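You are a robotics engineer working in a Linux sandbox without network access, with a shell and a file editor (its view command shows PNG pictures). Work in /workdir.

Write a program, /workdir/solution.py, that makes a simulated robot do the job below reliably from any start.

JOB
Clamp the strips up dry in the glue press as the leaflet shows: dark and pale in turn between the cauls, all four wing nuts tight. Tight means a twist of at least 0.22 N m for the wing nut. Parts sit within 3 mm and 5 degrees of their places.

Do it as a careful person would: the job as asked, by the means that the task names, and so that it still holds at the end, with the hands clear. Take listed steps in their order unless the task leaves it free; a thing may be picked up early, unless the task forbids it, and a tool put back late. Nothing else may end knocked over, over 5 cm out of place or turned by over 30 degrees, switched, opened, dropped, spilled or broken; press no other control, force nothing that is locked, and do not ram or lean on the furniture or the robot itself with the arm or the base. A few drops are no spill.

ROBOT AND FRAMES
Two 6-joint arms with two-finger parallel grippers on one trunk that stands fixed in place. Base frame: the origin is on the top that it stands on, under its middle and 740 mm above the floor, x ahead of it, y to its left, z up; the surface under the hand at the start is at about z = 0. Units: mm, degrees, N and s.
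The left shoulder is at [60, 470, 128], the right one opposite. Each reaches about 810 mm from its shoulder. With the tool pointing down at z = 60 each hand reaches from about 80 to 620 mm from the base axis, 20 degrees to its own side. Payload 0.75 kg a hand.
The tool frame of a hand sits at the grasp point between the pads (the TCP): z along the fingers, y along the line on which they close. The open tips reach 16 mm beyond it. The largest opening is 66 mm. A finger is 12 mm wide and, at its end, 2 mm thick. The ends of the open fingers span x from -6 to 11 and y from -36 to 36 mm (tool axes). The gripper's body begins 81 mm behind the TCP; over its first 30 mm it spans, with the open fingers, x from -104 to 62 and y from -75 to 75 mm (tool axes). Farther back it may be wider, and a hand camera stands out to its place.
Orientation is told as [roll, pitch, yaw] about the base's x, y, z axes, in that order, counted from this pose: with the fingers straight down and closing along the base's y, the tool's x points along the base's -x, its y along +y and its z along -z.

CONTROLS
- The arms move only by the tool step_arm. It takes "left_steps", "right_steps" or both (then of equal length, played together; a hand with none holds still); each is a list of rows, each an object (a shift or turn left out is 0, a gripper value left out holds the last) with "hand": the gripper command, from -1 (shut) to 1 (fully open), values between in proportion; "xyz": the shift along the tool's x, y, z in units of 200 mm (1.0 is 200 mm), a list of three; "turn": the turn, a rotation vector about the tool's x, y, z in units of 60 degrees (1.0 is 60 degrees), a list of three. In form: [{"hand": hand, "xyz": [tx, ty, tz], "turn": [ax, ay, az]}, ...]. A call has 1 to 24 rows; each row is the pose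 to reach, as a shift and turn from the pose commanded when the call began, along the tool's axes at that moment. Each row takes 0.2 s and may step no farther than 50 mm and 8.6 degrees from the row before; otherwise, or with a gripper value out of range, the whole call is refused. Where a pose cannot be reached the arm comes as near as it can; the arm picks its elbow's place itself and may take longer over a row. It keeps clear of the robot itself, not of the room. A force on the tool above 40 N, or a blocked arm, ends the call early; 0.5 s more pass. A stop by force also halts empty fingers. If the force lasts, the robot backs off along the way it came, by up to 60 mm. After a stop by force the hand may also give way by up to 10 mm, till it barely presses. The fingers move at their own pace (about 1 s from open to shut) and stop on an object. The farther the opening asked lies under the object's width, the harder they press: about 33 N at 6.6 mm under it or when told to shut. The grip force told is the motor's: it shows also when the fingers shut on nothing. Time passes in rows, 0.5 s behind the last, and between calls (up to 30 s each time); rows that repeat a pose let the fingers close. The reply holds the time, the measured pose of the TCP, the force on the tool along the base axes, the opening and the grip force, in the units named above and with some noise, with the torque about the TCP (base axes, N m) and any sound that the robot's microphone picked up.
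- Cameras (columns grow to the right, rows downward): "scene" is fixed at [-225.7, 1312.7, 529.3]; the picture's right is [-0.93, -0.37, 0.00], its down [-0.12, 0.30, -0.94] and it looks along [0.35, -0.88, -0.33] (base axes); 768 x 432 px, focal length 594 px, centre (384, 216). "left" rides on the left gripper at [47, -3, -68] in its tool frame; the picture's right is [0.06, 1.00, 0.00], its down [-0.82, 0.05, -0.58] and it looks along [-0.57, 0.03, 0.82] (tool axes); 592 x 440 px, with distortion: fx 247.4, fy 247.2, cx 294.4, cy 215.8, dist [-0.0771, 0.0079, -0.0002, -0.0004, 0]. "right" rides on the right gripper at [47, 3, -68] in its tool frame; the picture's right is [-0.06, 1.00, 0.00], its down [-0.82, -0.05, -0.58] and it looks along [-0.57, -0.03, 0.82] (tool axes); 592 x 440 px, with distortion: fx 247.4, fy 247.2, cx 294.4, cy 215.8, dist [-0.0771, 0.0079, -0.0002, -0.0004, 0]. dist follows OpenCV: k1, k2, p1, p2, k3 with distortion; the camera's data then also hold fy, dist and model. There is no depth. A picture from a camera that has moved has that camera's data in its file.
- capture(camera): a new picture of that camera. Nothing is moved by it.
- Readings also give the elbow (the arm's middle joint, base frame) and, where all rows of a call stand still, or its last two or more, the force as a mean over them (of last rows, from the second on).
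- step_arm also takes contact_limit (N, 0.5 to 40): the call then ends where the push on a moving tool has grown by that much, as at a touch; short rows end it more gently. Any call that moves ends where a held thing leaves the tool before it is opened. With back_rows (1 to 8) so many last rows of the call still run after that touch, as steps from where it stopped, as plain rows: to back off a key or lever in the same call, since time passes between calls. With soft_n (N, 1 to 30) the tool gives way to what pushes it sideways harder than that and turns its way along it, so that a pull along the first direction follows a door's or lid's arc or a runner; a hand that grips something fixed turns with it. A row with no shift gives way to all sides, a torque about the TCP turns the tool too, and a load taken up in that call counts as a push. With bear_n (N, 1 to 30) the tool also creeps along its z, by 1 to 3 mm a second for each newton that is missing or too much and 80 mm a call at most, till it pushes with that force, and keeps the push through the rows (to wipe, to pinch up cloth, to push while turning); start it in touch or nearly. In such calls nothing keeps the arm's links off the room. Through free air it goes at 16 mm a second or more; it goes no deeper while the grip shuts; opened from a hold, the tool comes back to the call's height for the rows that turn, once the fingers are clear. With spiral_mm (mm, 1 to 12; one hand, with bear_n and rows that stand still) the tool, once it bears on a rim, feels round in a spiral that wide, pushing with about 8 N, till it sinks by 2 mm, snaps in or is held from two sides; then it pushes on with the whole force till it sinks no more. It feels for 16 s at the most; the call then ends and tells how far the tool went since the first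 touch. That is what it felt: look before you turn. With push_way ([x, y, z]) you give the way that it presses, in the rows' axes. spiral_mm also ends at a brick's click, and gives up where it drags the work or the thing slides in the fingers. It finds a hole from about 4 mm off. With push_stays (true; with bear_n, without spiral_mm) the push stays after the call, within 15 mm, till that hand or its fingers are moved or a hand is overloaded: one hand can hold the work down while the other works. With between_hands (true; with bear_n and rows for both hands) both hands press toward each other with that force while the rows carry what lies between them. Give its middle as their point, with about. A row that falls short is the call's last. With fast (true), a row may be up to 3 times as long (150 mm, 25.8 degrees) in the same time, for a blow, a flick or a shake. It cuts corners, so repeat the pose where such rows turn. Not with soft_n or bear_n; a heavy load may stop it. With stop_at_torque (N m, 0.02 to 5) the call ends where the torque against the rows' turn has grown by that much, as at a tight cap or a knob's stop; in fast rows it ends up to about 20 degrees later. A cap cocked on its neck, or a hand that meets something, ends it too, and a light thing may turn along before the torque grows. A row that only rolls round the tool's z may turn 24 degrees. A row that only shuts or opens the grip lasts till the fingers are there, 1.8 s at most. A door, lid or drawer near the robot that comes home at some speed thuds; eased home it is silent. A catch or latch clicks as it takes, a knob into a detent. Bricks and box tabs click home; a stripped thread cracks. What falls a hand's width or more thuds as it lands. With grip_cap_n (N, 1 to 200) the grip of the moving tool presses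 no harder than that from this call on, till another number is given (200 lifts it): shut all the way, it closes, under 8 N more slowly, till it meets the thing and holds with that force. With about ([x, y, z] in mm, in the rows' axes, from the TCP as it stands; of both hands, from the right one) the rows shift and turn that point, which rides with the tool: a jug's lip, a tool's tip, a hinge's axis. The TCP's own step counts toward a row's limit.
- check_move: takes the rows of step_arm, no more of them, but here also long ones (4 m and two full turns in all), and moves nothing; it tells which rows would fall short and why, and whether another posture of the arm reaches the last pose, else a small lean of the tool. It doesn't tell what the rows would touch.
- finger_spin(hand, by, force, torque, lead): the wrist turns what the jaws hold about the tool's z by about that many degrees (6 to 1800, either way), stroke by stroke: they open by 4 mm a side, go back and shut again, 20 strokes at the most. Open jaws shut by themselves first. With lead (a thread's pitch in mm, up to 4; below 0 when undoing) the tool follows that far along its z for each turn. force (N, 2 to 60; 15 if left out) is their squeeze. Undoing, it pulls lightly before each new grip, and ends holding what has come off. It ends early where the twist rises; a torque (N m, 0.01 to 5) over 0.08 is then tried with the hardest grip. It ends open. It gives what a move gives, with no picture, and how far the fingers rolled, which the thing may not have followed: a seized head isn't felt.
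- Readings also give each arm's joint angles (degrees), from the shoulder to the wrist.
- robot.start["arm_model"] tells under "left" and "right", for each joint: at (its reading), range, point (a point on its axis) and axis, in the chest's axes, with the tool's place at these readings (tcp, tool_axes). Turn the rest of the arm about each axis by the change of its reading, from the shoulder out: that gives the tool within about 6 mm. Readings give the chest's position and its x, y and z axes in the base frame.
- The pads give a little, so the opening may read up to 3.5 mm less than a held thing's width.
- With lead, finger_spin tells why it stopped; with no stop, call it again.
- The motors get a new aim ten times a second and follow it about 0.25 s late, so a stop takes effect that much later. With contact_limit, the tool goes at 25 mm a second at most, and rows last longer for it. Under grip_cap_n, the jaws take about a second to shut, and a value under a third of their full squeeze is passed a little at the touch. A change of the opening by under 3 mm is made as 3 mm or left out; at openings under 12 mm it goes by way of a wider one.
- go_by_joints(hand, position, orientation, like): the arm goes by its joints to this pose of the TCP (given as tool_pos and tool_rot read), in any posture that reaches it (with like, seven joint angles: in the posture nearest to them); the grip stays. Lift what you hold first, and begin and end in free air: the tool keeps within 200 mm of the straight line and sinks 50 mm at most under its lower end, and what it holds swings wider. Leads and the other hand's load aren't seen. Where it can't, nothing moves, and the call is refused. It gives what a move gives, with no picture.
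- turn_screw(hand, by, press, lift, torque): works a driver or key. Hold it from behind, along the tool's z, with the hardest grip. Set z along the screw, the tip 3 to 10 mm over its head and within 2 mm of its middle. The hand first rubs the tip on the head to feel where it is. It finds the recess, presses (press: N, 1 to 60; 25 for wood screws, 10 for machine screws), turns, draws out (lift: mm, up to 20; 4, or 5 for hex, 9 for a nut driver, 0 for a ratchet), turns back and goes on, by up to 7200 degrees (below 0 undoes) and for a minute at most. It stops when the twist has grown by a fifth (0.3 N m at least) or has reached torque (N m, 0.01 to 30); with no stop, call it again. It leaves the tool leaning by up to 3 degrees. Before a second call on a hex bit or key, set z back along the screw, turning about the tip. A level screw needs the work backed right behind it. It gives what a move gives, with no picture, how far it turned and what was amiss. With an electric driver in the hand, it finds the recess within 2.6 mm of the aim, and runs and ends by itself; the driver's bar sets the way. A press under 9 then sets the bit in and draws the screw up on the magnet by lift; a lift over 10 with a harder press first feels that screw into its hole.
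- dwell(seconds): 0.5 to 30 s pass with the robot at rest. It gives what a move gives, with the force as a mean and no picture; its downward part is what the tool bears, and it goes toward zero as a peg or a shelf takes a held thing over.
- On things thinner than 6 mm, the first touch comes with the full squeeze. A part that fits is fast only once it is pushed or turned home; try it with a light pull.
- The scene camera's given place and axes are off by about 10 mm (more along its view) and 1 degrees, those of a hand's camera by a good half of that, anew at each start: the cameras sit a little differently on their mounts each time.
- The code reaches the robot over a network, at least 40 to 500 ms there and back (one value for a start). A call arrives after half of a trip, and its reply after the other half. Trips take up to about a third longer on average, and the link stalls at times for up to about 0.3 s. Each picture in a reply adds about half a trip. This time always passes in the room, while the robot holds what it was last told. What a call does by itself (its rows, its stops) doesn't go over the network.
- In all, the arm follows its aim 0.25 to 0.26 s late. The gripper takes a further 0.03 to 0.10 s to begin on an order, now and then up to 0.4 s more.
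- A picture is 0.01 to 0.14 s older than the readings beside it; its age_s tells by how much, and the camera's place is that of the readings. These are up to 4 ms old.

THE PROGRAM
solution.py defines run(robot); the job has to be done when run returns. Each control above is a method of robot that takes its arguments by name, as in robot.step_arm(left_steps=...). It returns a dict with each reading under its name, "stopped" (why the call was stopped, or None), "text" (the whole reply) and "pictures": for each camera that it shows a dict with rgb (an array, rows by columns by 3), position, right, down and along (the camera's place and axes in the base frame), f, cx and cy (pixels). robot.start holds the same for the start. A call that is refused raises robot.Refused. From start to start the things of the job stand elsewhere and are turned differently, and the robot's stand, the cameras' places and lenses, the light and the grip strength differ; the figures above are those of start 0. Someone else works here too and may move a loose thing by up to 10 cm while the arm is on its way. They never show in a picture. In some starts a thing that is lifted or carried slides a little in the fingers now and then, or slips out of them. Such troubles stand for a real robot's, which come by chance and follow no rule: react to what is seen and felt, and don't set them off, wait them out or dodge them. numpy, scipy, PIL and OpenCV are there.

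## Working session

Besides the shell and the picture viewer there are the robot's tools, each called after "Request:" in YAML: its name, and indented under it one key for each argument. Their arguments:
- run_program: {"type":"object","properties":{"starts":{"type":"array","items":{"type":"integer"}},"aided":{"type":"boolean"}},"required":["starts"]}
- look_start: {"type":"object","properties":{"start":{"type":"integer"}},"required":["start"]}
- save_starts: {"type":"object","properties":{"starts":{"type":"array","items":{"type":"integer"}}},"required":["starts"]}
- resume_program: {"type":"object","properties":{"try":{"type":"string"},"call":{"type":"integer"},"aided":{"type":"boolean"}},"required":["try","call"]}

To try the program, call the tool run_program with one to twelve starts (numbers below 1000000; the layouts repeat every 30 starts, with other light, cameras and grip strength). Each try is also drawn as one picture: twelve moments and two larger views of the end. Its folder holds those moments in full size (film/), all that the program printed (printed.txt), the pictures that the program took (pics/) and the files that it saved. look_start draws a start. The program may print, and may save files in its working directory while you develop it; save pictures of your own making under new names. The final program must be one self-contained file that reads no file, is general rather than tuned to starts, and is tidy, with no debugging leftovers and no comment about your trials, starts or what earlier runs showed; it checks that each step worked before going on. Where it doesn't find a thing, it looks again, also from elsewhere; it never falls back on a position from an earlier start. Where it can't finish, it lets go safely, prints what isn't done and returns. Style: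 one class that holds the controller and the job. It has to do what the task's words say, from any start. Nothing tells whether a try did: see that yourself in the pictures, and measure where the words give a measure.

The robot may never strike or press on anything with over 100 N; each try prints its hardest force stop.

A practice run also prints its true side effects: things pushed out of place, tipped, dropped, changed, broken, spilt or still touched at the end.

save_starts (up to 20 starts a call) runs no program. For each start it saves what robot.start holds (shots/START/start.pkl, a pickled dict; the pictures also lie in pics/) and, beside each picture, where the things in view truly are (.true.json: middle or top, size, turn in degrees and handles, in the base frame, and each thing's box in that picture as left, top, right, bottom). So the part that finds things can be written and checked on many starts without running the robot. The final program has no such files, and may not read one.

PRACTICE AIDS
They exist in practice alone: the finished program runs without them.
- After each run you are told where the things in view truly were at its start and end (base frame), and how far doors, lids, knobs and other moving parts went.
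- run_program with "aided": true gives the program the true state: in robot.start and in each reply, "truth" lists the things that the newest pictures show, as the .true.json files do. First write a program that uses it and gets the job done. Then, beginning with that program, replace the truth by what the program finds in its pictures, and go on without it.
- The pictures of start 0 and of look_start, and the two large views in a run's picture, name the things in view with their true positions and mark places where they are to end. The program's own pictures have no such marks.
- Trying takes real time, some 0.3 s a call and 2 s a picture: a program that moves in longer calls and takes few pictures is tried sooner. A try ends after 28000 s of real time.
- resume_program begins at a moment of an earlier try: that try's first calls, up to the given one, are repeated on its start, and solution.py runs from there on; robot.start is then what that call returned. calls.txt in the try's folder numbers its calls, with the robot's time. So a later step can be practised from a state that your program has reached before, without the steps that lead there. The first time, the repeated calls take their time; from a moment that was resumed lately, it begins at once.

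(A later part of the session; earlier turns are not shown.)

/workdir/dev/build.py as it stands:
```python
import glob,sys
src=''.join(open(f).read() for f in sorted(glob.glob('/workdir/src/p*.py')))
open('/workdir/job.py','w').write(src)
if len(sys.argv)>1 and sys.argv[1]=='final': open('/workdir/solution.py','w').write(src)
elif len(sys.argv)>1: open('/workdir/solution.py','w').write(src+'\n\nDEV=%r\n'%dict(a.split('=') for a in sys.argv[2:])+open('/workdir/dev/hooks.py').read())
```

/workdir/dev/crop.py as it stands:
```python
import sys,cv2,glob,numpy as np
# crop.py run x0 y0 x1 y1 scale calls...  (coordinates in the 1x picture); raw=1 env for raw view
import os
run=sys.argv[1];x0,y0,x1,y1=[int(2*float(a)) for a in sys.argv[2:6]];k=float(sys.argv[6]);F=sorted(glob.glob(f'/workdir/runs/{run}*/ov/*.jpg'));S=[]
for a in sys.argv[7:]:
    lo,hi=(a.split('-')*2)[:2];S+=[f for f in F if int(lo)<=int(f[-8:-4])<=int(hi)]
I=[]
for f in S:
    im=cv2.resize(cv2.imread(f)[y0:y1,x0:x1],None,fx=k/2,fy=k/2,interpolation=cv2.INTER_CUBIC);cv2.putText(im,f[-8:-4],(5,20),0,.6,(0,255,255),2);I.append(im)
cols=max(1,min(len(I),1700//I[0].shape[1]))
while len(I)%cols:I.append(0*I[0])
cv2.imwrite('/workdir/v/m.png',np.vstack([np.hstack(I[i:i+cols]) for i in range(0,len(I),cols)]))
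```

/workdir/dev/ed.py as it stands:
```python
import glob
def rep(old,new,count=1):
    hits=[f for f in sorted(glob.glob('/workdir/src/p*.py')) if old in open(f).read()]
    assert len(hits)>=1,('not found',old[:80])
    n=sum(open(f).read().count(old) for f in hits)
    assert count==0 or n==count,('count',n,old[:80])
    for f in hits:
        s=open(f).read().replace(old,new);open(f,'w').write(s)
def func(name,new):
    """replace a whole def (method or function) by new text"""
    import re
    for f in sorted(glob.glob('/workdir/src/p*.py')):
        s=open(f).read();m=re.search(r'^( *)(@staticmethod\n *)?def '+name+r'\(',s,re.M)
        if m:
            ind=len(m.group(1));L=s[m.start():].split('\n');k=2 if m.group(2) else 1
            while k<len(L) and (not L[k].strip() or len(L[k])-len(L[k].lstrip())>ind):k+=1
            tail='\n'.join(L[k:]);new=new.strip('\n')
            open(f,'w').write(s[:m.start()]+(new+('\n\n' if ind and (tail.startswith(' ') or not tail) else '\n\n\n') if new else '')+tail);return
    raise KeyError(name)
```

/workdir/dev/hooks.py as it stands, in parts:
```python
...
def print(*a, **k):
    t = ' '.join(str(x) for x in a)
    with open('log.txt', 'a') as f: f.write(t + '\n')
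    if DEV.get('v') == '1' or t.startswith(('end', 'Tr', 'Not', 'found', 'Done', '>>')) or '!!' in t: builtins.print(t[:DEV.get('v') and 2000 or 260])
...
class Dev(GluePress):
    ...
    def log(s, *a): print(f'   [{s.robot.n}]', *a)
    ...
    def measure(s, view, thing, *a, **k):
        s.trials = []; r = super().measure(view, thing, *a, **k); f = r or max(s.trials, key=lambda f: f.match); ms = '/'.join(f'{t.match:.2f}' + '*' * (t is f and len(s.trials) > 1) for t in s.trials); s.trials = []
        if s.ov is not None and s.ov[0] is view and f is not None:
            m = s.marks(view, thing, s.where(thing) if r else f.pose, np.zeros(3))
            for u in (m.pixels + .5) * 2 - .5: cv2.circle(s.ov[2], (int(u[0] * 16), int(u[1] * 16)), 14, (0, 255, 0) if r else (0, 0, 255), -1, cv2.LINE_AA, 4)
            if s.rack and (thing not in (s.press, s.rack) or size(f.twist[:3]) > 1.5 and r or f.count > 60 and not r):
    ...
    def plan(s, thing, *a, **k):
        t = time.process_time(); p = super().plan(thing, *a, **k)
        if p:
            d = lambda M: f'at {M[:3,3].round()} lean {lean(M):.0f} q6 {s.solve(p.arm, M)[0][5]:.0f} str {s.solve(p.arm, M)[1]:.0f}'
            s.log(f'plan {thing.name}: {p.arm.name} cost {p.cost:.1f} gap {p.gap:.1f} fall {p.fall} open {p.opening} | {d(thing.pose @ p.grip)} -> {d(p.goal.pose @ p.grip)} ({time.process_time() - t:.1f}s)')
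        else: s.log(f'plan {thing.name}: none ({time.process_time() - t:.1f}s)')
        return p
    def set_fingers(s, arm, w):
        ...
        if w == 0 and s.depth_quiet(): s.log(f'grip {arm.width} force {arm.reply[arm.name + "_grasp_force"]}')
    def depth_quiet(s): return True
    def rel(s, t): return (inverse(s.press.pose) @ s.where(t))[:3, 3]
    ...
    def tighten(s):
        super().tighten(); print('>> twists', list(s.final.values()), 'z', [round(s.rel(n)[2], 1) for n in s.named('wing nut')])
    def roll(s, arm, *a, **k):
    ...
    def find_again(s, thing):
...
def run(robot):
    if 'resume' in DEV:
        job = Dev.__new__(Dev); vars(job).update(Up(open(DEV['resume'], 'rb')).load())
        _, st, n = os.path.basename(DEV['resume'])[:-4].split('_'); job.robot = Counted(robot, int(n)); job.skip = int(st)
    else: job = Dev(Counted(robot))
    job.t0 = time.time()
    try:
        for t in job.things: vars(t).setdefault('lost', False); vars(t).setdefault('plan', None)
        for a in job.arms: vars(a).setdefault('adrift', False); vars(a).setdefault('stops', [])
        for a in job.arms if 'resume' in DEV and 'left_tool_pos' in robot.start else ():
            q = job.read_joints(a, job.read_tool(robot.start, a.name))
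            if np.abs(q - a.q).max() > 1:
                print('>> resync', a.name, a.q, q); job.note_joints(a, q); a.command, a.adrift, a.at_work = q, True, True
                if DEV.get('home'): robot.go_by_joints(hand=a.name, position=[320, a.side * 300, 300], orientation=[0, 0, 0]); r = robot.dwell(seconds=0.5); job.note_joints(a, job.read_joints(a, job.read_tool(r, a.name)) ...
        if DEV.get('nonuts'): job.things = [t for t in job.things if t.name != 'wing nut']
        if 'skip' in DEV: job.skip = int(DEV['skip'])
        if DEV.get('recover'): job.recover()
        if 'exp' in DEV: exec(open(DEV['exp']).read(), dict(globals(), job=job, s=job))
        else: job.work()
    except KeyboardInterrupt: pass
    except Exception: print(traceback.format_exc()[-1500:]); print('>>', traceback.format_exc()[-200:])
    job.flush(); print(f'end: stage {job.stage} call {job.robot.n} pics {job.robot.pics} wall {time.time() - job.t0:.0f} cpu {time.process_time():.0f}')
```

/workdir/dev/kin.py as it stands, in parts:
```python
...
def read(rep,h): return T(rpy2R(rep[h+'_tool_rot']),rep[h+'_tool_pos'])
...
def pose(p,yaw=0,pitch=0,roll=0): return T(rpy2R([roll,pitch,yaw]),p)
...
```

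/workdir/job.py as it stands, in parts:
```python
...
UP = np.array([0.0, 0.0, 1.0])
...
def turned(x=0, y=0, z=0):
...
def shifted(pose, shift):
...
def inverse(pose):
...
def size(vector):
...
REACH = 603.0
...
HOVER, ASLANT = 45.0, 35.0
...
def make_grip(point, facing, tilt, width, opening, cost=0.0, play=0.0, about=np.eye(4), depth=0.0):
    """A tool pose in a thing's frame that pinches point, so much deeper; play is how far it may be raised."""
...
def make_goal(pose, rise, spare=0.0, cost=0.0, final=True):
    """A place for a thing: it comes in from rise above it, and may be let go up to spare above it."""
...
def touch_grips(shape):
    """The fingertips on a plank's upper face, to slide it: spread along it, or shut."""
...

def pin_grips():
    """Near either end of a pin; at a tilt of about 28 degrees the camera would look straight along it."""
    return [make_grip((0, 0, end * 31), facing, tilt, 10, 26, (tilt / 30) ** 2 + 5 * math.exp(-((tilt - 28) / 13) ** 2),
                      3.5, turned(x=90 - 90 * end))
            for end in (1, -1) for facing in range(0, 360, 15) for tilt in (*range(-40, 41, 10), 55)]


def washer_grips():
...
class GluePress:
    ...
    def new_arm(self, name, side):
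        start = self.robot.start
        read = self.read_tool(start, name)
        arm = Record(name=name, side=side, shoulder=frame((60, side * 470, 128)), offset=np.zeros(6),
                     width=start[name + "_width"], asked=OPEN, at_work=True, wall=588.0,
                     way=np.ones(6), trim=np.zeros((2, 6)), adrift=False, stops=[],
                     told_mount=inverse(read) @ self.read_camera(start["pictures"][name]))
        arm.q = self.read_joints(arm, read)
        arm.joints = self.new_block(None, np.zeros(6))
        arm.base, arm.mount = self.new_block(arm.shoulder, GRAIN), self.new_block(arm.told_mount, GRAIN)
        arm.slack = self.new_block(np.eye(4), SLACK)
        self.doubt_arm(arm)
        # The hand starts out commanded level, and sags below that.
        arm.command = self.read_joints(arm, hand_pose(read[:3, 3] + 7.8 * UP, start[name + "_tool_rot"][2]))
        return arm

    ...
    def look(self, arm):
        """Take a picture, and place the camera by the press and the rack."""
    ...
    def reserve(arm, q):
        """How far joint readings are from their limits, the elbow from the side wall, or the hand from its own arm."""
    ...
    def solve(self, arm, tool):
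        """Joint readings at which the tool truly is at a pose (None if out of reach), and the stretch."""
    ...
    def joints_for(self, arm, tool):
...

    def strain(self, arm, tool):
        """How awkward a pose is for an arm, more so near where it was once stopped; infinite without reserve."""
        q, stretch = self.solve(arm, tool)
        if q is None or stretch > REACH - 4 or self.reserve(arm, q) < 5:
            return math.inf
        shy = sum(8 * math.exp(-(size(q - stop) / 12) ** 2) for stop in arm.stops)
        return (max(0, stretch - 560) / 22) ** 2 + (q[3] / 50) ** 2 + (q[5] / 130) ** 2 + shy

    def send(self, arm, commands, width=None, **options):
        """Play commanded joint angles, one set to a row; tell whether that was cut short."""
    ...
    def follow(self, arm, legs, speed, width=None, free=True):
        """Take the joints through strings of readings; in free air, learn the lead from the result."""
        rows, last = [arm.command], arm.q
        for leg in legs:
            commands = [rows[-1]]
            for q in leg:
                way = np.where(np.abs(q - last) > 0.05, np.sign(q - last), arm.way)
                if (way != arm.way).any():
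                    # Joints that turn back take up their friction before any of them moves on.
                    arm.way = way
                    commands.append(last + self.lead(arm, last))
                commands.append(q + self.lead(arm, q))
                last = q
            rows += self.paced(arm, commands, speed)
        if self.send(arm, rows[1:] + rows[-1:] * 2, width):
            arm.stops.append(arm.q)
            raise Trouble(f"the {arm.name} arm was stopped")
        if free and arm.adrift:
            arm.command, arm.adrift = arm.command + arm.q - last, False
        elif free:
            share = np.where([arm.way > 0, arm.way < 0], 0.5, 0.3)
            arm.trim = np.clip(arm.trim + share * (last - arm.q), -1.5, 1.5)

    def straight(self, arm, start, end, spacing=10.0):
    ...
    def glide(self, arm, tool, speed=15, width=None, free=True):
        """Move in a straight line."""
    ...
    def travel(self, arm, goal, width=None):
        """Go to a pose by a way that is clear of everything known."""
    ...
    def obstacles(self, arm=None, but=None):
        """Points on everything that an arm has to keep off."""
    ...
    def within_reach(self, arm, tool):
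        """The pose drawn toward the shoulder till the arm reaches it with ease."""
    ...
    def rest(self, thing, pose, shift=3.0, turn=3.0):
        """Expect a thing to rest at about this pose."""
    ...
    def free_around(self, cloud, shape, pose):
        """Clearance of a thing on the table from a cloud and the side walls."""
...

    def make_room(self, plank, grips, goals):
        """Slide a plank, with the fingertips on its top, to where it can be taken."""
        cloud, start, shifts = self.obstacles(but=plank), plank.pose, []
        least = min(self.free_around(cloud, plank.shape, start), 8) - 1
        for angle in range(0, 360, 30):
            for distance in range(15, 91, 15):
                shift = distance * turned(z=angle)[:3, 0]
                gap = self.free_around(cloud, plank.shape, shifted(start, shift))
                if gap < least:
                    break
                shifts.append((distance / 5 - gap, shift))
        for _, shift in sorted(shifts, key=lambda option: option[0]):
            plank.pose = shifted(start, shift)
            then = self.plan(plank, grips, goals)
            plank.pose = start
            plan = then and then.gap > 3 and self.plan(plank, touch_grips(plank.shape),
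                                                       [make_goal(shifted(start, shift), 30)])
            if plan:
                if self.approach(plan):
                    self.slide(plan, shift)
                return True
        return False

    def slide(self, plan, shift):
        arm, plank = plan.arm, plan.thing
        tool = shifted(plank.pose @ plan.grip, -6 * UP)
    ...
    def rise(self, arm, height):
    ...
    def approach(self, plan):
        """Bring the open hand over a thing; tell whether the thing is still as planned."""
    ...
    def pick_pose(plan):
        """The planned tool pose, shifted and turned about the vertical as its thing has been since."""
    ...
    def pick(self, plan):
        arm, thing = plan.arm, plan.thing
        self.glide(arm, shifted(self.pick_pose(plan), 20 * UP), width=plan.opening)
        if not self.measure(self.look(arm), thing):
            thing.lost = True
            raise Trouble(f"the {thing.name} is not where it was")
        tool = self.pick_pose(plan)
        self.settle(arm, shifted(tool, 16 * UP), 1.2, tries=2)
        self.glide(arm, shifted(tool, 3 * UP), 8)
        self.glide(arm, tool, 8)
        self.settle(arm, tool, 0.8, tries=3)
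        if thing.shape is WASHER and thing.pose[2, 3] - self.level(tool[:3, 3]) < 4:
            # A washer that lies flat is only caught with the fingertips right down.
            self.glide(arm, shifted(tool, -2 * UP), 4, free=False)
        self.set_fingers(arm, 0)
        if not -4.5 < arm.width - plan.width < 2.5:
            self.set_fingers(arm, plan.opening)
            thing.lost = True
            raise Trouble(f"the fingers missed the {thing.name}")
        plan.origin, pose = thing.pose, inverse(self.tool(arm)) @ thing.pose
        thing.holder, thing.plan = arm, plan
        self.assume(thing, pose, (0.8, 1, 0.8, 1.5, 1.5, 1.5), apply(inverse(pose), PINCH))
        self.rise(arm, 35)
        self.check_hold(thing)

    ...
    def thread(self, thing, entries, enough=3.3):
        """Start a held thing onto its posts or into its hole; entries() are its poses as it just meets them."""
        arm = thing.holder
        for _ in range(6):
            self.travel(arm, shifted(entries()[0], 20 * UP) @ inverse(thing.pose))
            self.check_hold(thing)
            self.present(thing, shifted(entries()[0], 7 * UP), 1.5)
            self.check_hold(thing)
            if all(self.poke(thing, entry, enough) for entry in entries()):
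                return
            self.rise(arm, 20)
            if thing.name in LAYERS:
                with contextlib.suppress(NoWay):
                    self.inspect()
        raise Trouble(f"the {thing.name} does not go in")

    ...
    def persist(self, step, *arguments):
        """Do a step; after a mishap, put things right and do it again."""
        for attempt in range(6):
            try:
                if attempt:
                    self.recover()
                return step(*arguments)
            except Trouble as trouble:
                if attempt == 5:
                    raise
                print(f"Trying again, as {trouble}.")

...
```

```bash
cd /workdir/runs; for r in 041_start6 041_start8 041_start9 041_start10 044_start12; do echo $r; grep "== stage\|poke\|plan" $r/log.txt | grep -B2 -A1 "poke False" | cut -c1-170; done
```

```text
041_start6
== stage 4 persist ['stack', 'green caul', 28.0] call 130 wall 204 cpu 45
   [130] plan green caul: left cost 1.4 gap 4.8 fall 4 open 55 | at [273. 190.  17.] lean 0 q6 50 str 364 -> at [281.  -4.  45.] lean 0 q6 -26 str 537 (0.2s)
   [152] poke False off [-0.01 -0.9  -1.02] lean 0.6
   [163] poke True off [-0.14 -0.53 -4.69] lean 0.1
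041_start8
== stage 5 persist ['stack', 'dark strip', 40.0] call 153 wall 220 cpu 52
   [153] plan dark strip: left cost 1.3 gap 4.8 fall 4 open 55 | at [246. 247.  17.] lean 0 q6 51 str 300 -> at [244.  -9.  57.] lean 0 q6 -20 str 528 (0.2s)
   [186] poke False off [-1.52 -0.79 -5.96] lean 3.3
   [200] poke True off [-0.05  0.15 -8.26] lean 0.4
041_start9
   [129] plan green caul: none (0.5s)
   [129] plan green caul: right cost 1.0 gap 4.8 fall 4 open 55 | at [ 358. -191.   17.] lean 0 q6 46 str 420 -> at [240.   3.  45.] lean 0 q6 -22 str 520 (0.3s)
   [158] poke False off [ 0.88  1.79 -1.28] lean 0.2
   [177] poke True off [ 0.66  0.18 -8.93] lean 0.2
== stage 5 persist ['stack', 'dark strip', 40.0] call 182 wall 245 cpu 51
   [182] plan dark strip: left cost 1.1 gap 4.8 fall 4 open 55 | at [291. 251.  17.] lean 0 q6 45 str 328 -> at [240.  -4.  57.] lean 0 q6 -22 str 523 (0.2s)
   [202] poke False off [ 1.14 -4.59 -6.97] lean 0.2
   [216] poke True off [ 0.46  0.44 -8.24] lean 0.6
--
== stage 22 persist ['set_nut', (42, -64)] call 826 wall 1082 cpu 279
   [826] plan wing nut: right cost 1.2 gap 5.0 fall 0.0 open 57.0 | at [472.  -9.  41.] lean 31 q6 -61 str 554 -> at [281. -65. 160.] lean 30 q6 0 str 416 (0.1s)
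   [853] poke False off [ 2.89  1.91 -0.96] lean 1.0
   [863] poke True off [-0.14  0.25 -4.66] lean 0.2
041_start10
== stage 3 persist ['set_pin', (0, -88)] call 96 wall 171 cpu 38
   [96] plan guide pin: right cost 1.6 gap 30.0 fall 0.0 open 26 | at [ 514. -135.   98.] lean 10 q6 2 str 557 -> at [297. -86. 101.] lean 10 q6 63 str 467 (0.6s)
   [131] poke False off [ 4.36  1.25 -2.6 ] lean 1.1
   [152] poke True off [ 0.79 -0.52 -9.36] lean 0.4
044_start12
== stage 3 persist ['set_pin', (0, -88)] call 106 wall 179 cpu 35
   [106] plan guide pin: right cost 0.1 gap 30.0 fall 0.0 open 26 | at [ 511. -220.   97.] lean 0 q6 -1 str 541 -> at [ 296. -188.  101.] lean 0 q6 36 str 406 (0.9s)
   [140] poke False off [ 3.68  2.39 -3.57] lean 3.8
   [153] poke False off [ 2.24  2.21 -2.77] lean 2.8
   [165] poke True off [ 0.6  -1.05 -8.59] lean 0.2
```

```bash
cd /workdir/runs; grep -v identify 044_start12/log.txt | sed -n '/stage 3 /,/stage 4/p' | cut -c1-170 | sed -n '7,40p'; cd ../dev; python3 crop.py 044_start12 190 60 410 300 1.25 120-165
```

```text
   [118] grip 8.6 force 31.9
   [120] see guide pin held: ok 0.75*/0.74/0.40 n86 twist [ 0.45  0.63  0.25 -0.35  0.89 -0.  ]
   [122] see guide pin held: ok 0.77*/0.78/0.66 n85 twist [ 0.12 -0.1  -0.36  0.03  0.08  0.  ]
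   [123] settle 0 -> 0.70 (tol 1.5) [-0.3  0.5 -0.5]
   [124] see guide pin held: ok 0.77*/0.78/0.79 n84 twist [ 0.04 -0.06 -0.13  0.02  0.04 -0.01]
   [132] settle 7 -> 0.34 (tol 0.8) [-0.1  0.8 -1.3] [ 1.7  0.5 -1.5] [ 0.8 -0.3 -0.1] [-0.4 -0.5 -0. ] [-0.4 -1.5  0.2] [1.  0.2 0.3] [-0.3  1.  -0.8] [-0.3  0.1 -0.5]
   [134] see guide pin held: ok 0.77*/0.76/0.63 n81 twist [ 0.06 -0.03 -0.07 -0.01  0.09  0.02]
   [136] see guide pin held: ok 0.66/0.78*/0.32 n85 twist [ 0.21 -0.02 -0.21 -0.62  1.85  0.05]
   [138] see guide pin held: ok 0.68*/0.76/0.44 n84 twist [-0.07 -0.01  0.39 -0.08  0.01  0.04]
   [140] see guide pin held: ok 0.45/0.79*/0.42 n83 twist [ 0.6   0.1   1.68 -1.67  5.19  0.2 ]
   [140] poke False off [ 3.68  2.39 -3.57] lean 3.8
   [143] see guide pin held: ok 0.78*/0.79/0.78 n91 twist [-0.21 -0.02  0.51  0.4  -0.54 -0.18]
   [144] settle 0 -> 1.13 (tol 1.5) [0.7 0.3 0.2]
   [145] see guide pin held: ok 0.77*/0.78/0.78 n91 twist [-0.04  0.02  0.02  0.14 -0.06  0.45]
   [147] settle 1 -> 0.38 (tol 0.8) [-0.  -0.3 -2.5] [-0.2 -0.2  0. ]
   [149] see guide pin held: ok 0.75*/0.74/0.74 n85 twist [ 0.    0.03 -0.05  0.08  0.03  0.31]
   [151] see guide pin held: ok 0.71*/0.76/0.77 n85 twist [-0.03  0.01  0.19  0.    0.01  0.12]
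   [153] see guide pin held: ok 0.56/0.79*/0.80 n94 twist [ 0.25  0.07  0.37 -1.3   3.81  0.14]
   [153] poke False off [ 2.24  2.21 -2.77] lean 2.8
   [156] see guide pin held: ok 0.78*/0.79/0.80 n100 twist [-0.14  0.    0.12  0.17  0.15 -0.44]
   [157] settle 0 -> 0.57 (tol 1.5) [0.2 0.  0.5]
   [158] see guide pin held: ok 0.78*/0.78/0.78 n102 twist [-0.02  0.01  0.03  0.09 -0.   -0.25]
   [161] settle 2 -> 0.58 (tol 0.8) [-0.6  1.4  0.7] [-0.6  0.8 -0.5] [ 0.4  0.1 -0.4]
   [163] see guide pin held: ok 0.78*/0.81/0.81 n93 twist [-0.04  0.03  0.02  0.06  0.   -0.16]
   [165] see guide pin held: ok 0.80*/0.80/0.80 n92 twist [ 0.04  0.02 -0.04  0.05  0.03 -0.13]
   [165] poke True off [ 0.6  -1.05 -8.59] lean 0.2
   [170] see guide pin: ok 0.79 n45 twist [ 0.51 -0.26 -0.04  0.06 -0.05  0.02]
   [170] see guide pin: ok 0.78 n42 twist [ 0.23 -0.04 -0.02  0.23  0.13  0.05]
   [170] see guide pin: ok 0.79 n44 twist [ 0.06 -0.05 -0.28  0.07 -0.    0.01]
   [170] seated guide pin [  0.37 -88.3   57.23] lean 0.3
== stage 4 persist ['stack', 'green caul', 28.0] call 170 wall 237 cpu 44
```

View /workdir/v/m.png

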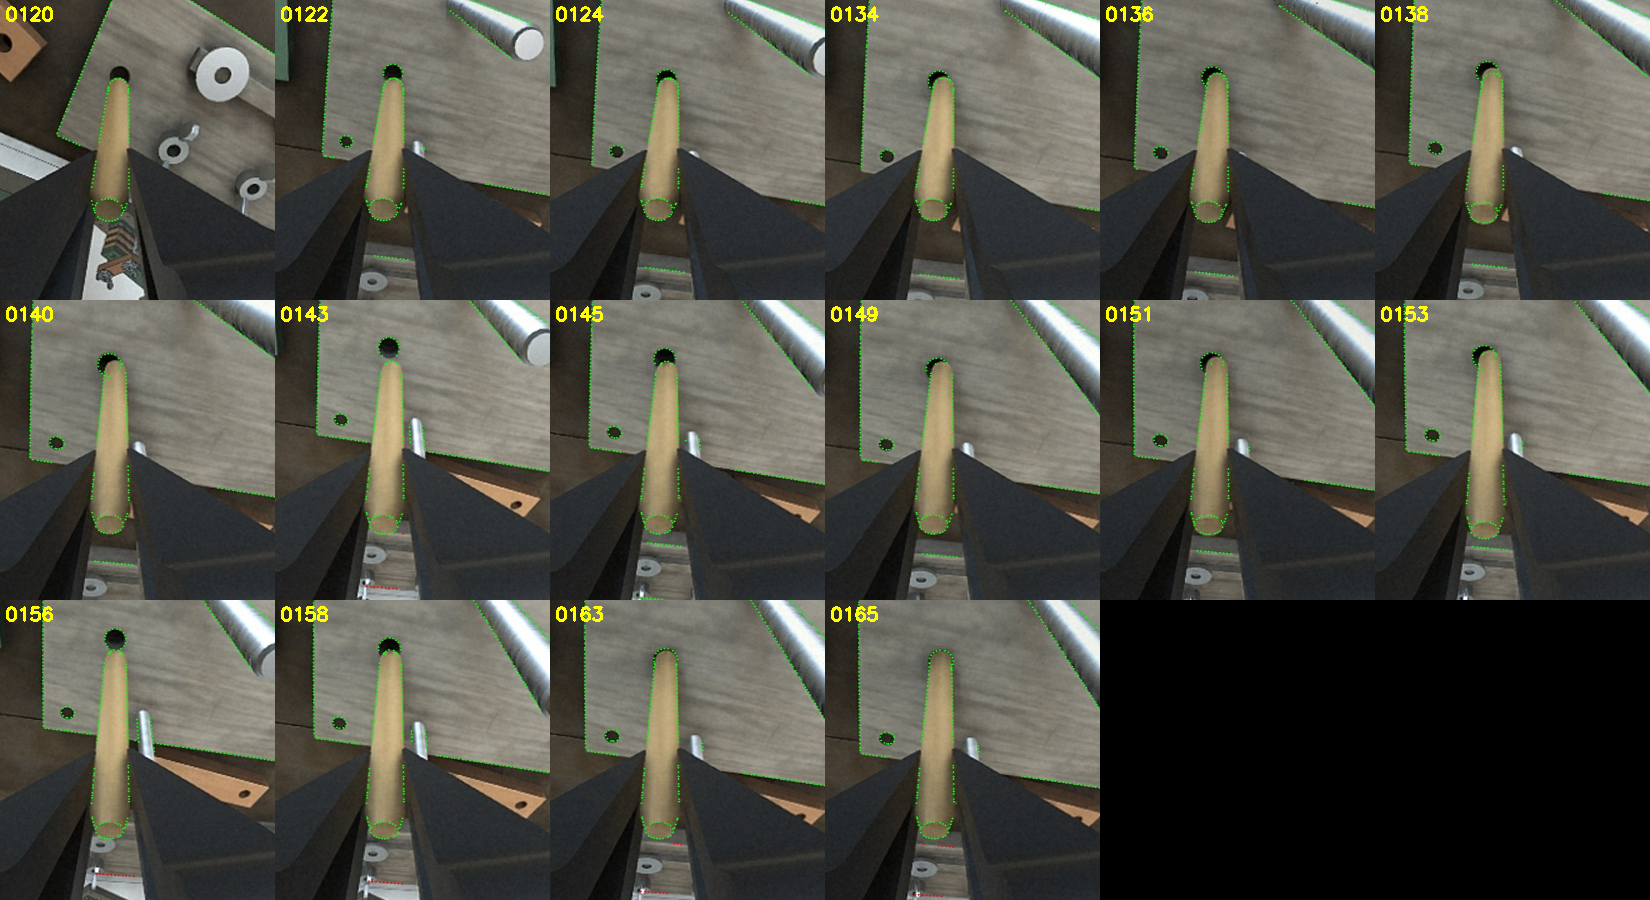

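```bash
cd /workdir/dev; cat > /tmp/e.py <<'EOF'
import sys; sys.path.insert(0,'/workdir/dev')
from ed import *
func('pin_grips','''
def pin_grips():
    """Near either end of a pin; with the fingers tilted back the camera would look along it."""
    return [make_grip((0, 0, end * 31), facing, tilt, 10, 26, (tilt / 30) ** 2 + 3 * (tilt < 0), 3.5,
                      turned(x=90 - 90 * end))
            for end in (1, -1) for facing in range(0, 360, 15) for tilt in (*range(-10, 41, 10), 55)]
''')
func('strain','''
    def strain(self, arm, tool):
        """How awkward a pose is for an arm, more so if the present step has tried it; infinite without reserve."""
        q, stretch = self.solve(arm, tool)
        if q is None or stretch > REACH - 4 or self.reserve(arm, q) < 5:
            return math.inf
        return ((max(0, stretch - 560) / 22) ** 2 + (max(0, stretch - 582) / 5) ** 2 + (q[3] / 50) ** 2
                + (q[5] / 130) ** 2 + sum(6 * math.exp(-(size(q - tried) / 12) ** 2) for tried in arm.tried))
''')
rep("arm.stops.append(arm.q)","arm.tried.append(arm.q)")
rep("stops=[],","tried=[],")
rep('''        arm, thing = plan.arm, plan.thing
        self.glide(arm, shifted(self.pick_pose(plan), 20 * UP), width=plan.opening)
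''','''        arm, thing = plan.arm, plan.thing
        arm.tried += [self.joints_for(arm, pose @ plan.grip) for pose in (plan.origin, plan.goal.pose)]
        self.glide(arm, shifted(self.pick_pose(plan), 20 * UP), width=plan.opening)
''')
rep('''        """Do a step; after a mishap, put things right and do it again."""
''','''        """Do a step; after a mishap, put things right and do it again."""
        for arm in self.arms:
            arm.tried = []
''')
rep('''            self.travel(arm, shifted(entries()[0], 20 * UP) @ inverse(thing.pose))
''','''            self.travel(arm, self.within_reach(arm, shifted(entries()[0], 20 * UP) @ inverse(thing.pose)))
''')
func('make_room','''
    def make_room(self, plank, grips, goals):
        """Slide a plank, with the fingertips on its top, to where it can be taken; tell whether there is a way."""
        cloud, start, shifts = self.obstacles(but=plank), plank.pose, []
        least = min(self.free_around(cloud, plank.shape, start), 8) - 1
        for angle in range(0, 360, 30):
            for distance in range(15, 91, 15):
                shift = distance * turned(z=angle)[:3, 0]
                gap = self.free_around(cloud, plank.shape, shifted(start, shift))
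                if gap < least:
                    break
                shifts.append((distance / 10 - gap / 3, shift))
        best, lowest = None, math.inf
        for cost, shift in sorted(shifts, key=lambda option: option[0]):
            plank.pose = shifted(start, shift)
            then = cost < lowest and self.plan(plank, grips, goals)
            plank.pose = start
            if then and then.gap > 3 and cost + then.cost < lowest:
                plan = self.plan(plank, touch_grips(plank.shape), [make_goal(shifted(start, shift), 30)])
                if plan:
                    best, lowest = plan, cost + then.cost
        if best and self.approach(best):
            self.slide(best)
        return bool(best)
''')
func('slide','''
    def slide(self, plan):
        arm, plank = plan.arm, plan.thing
        tool, shift = shifted(plank.pose @ plan.grip, 4 * UP), plan.goal.pose[:3, 3] - plank.pose[:3, 3]
        self.glide(arm, tool, 8)
        path = self.straight(arm, tool, shifted(tool, shift), 6.5)
        commands = [arm.command] * 6 + [arm.command + q - arm.q for q in path + path[-1:]]
        self.send(arm, commands, bear_n=8, push_way=(-tool[2, :3]).tolist())
        arm.adrift = True
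        self.rise(arm, HOVER)
        self.rest(plank, shifted(plank.pose, 0.7 * shift), 0.4 * size(shift), 6)
        if not self.measure(self.look(arm), plank):
            self.find_again(plank)
''')
EOF
python3 /tmp/e.py; sed -i "s/setdefault('stops', \[\])/setdefault('tried', [])/" hooks.py; python3 - <<'EOF'
s=open('/workdir/dev/hooks.py').read()
s=s.replace("        else: s.log(f'plan {thing.name}: none ({time.process_time() - t:.1f}s)')\n","        elif not getattr(s, 'quiet', 0): s.log(f'plan {thing.name}: none ({time.process_time() - t:.1f}s)')\n")
s=s.replace("        if p:\n            d = lambda","        if p and not getattr(s, 'quiet', 0):\n            d = lambda")
s=s.replace("    def depth_quiet(s)","""    def make_room(s, *a):
        s.quiet = 1
        try: return super().make_room(*a)
        finally: s.quiet = 0
    def slide(s, plan):
        p = plan.thing.pose; super().slide(plan); print('>> slid', s.robot.n, plan.thing.name, 'asked', plan.goal.pose[:3, 3] - p[:3, 3], 'got', plan.thing.pose[:3, 3] - p[:3, 3], 'open', plan.opening)
    def send(s, arm, c, *a, **k):
        r = super().send(arm, c, *a, **k)
        if 'bear_n' in k: s.log('bear', arm.reply['text'][:300].replace('\\n', ' '))
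        return r
    def depth_quiet(s)""")
s=s.replace("list(s.final.values())","[float(x or 0) for x in s.final.values()]").replace("[round(s.rel(n)[2], 1) for n","[float(round(s.rel(n)[2], 1)) for n")
open('/workdir/dev/hooks.py','w').write(s)
EOF
python3 build.py dev resume=/workdir/runs/044_start8/state_08_289.pkl last=9 v=1
```

```text
(no output)
```

Request:
resume_program:
  try: "044_start8"
  call: 289

```text
start 8: the program ran to its end; ended at 594 s after 33 calls; force stops 0; side effects: none; picture: runs/045_start8/film.png
truly, at the start (base frame, mm): green caul middle [258.0, 168.0, 6.0], turned -7.0 degrees; dark strip middle [238.0, 252.0, 5.0], turned 0.0 degrees; pale strip middle [252.0, -266.0, 5.0], turned -3.0 degrees; dark strip middle [158.0, 345.0, 5.0], turned 15.0 degrees; pale strip middle [288.0, -334.0, 5.0], turned 0.0 degrees; dark strip middle [367.0, 506.0, 5.0], turned 157.0 degrees; pale strip middle [325.0, -451.0, 5.0], turned 31.0 degrees; green caul middle [210.0, -180.0, 6.0], turned 7.0 degrees; cross batten middle [454.0, 312.0, 8.0], turned -57.0 degrees; cross batten middle [357.0, -2.0, 8.0], turned -98.0 degrees; guide pin middle [448.0, 140.0, 54.0], turned -90.0 degrees; guide pin middle [448.0, -140.0, 54.0], turned -90.0 degrees; wide washer middle [420.0, 93.0, 28.0], turned -90.0 degrees; wide washer middle [420.0, 31.0, 28.0], turned -90.0 degrees; wide washer middle [420.0, -31.0, 28.0], turned -90.0 degrees; wide washer middle [420.0, -93.0, 28.0], turned -90.0 degrees
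truly, at the end (base frame, mm): green caul middle [258.0, 168.0, 6.0], turned -7.0 degrees; dark strip middle [243.0, 0.0, 45.0], turned -90.0 degrees; pale strip middle [244.0, -1.0, 55.0], turned 90.0 degrees; dark strip middle [244.0, 0.0, 85.0], turned -90.0 degrees; pale strip middle [244.0, -1.0, 75.0], turned 90.0 degrees; dark strip middle [243.0, -1.0, 65.0], turned 90.0 degrees; pale strip middle [325.0, -451.0, 5.0], turned 31.0 degrees; green caul middle [244.0, -1.0, 34.0], turned 90.0 degrees; cross batten middle [454.0, 312.0, 8.0], turned -57.0 degrees; cross batten middle [357.0, -2.0, 8.0], turned -98.0 degrees; guide pin middle [243.0, 88.0, 57.0], turned -57.0 degrees; guide pin middle [243.0, -88.0, 57.0], turned -124.0 degrees; wide washer middle [420.0, 93.0, 28.0], turned -90.0 degrees; wide washer middle [420.0, 31.0, 28.0], turned -90.0 degrees; wide washer middle [420.0, -31.0, 28.0], turned -90.0 degrees; wide washer middle [420.0, -93.0, 28.0], turned -90.0 degrees
== stage 9 persist ['stack', 'dark strip', 80.0] call 289 wall 0 cpu 1
   [289] plan dark strip: none (0.6s)
   [293] see dark strip: ok 0.81 n246 twist [ 0.08 -0.72  0.96  0.4  -0.23  0.04]
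   [295] bear t: 547.5 left_tool_pos: [200.7, 319.0, 27.1] left_tool_rot: [2.9, 22.3, -76.5] left_wrist_force: [-9.7, 6.4, 13.4] left_ft_torque: [-0.05, -0.12, 0.13] left_width: 39.7 left_grasp_force: 0.1 left_joint angles: [56.8, 0.6, 0.0, 135.3, -11.2, 64.8, -13.7] left_elbow: [93.9, 417.0, 427.0] right_tool_po
   [297] see dark strip: ok 0.81 n241 twist [ 5.32 -0.01  0.55  0.22 -0.02  0.34]
>> slid 297 dark strip asked [ 38.86 -21.77  -0.28] got [ 32.53 -15.27  -0.02] open 40
   [297] plan dark strip: left cost 2.4 gap 4.8 fall 0.0 open 55 | at [216. 331.  17.] lean 1 q6 60 str 224 -> at [244. -28.  97.] lean 0 q6 -19 str 555 (0.3s)
   [299] see dark strip: ok 0.83 n214 twist [ 0.86  0.79 -0.67  0.   -0.18 -0.11]
   [301] see dark strip: ok 0.83 n233 twist [-0.01  0.05  0.18 -0.03 -0.1  -0.01]
   [303] settle 2 -> 0.83 (tol 1.2) [0.3 0.2 4.6] [ 1.  -0.9  0.8] [ 0.7 -0.5 -0.1]
   [305] settle 0 -> 0.16 (tol 0.8) [0.  0.2 0.2]
   [306] grip 43.1 force 32.7
   [308] see dark strip held: ok 0.63*/0.64/0.63 n238 twist [ 0.41 -0.73 -0.27 -0.12  0.03 -0.13]
   [311] see dark strip held: ok 0.67*/0.69/0.63 n238 twist [-0.18  0.22  0.49  0.26  0.07 -0.06]
   [312] settle 0 -> 1.33 (tol 1.5) [ 0.2 -1.   1.8]
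   [313] see dark strip held: ok 0.67*/0.68/0.68 n239 twist [-0.06  0.02  0.18  0.12  0.01 -0.01]
   [315] settle 1 -> 0.73 (tol 0.8) [ 0.7  0.1 -3.2] [0.4 0.2 0.7]
   [317] see dark strip held: ok 0.58*/0.59/0.58 n238 twist [-0.06 -0.07  0.1   0.08 -0.03  0.01]
   [317] poke True off [ 0.92 -0.02 -6.93] lean 0.2
   [322] see dark strip: ok 0.66 n264 twist [ 0.1   0.97  0.09 -0.31 -0.59 -0.05]
   [322] see guide pin: ok 0.68 n21 twist [ 0.11 -0.35 -0.09  0.52  0.22  0.  ]
   [322] see guide pin: ok 0.71 n20 twist [ 0.21 -0.26  0.05  0.49  0.32  0.03]
   [322] see dark strip: ok 0.65 n266 twist [ 0.06  0.26  0.02 -0.27 -0.99 -0.03]
   [322] seated dark strip [ 0.13  1.3  85.11] lean 1.6
end: stage 10 call 322 pics 9 wall 34 cpu 11
```

```bash
cd /workdir/dev; python3 build.py dev views=0
```

```text
(no output)
```

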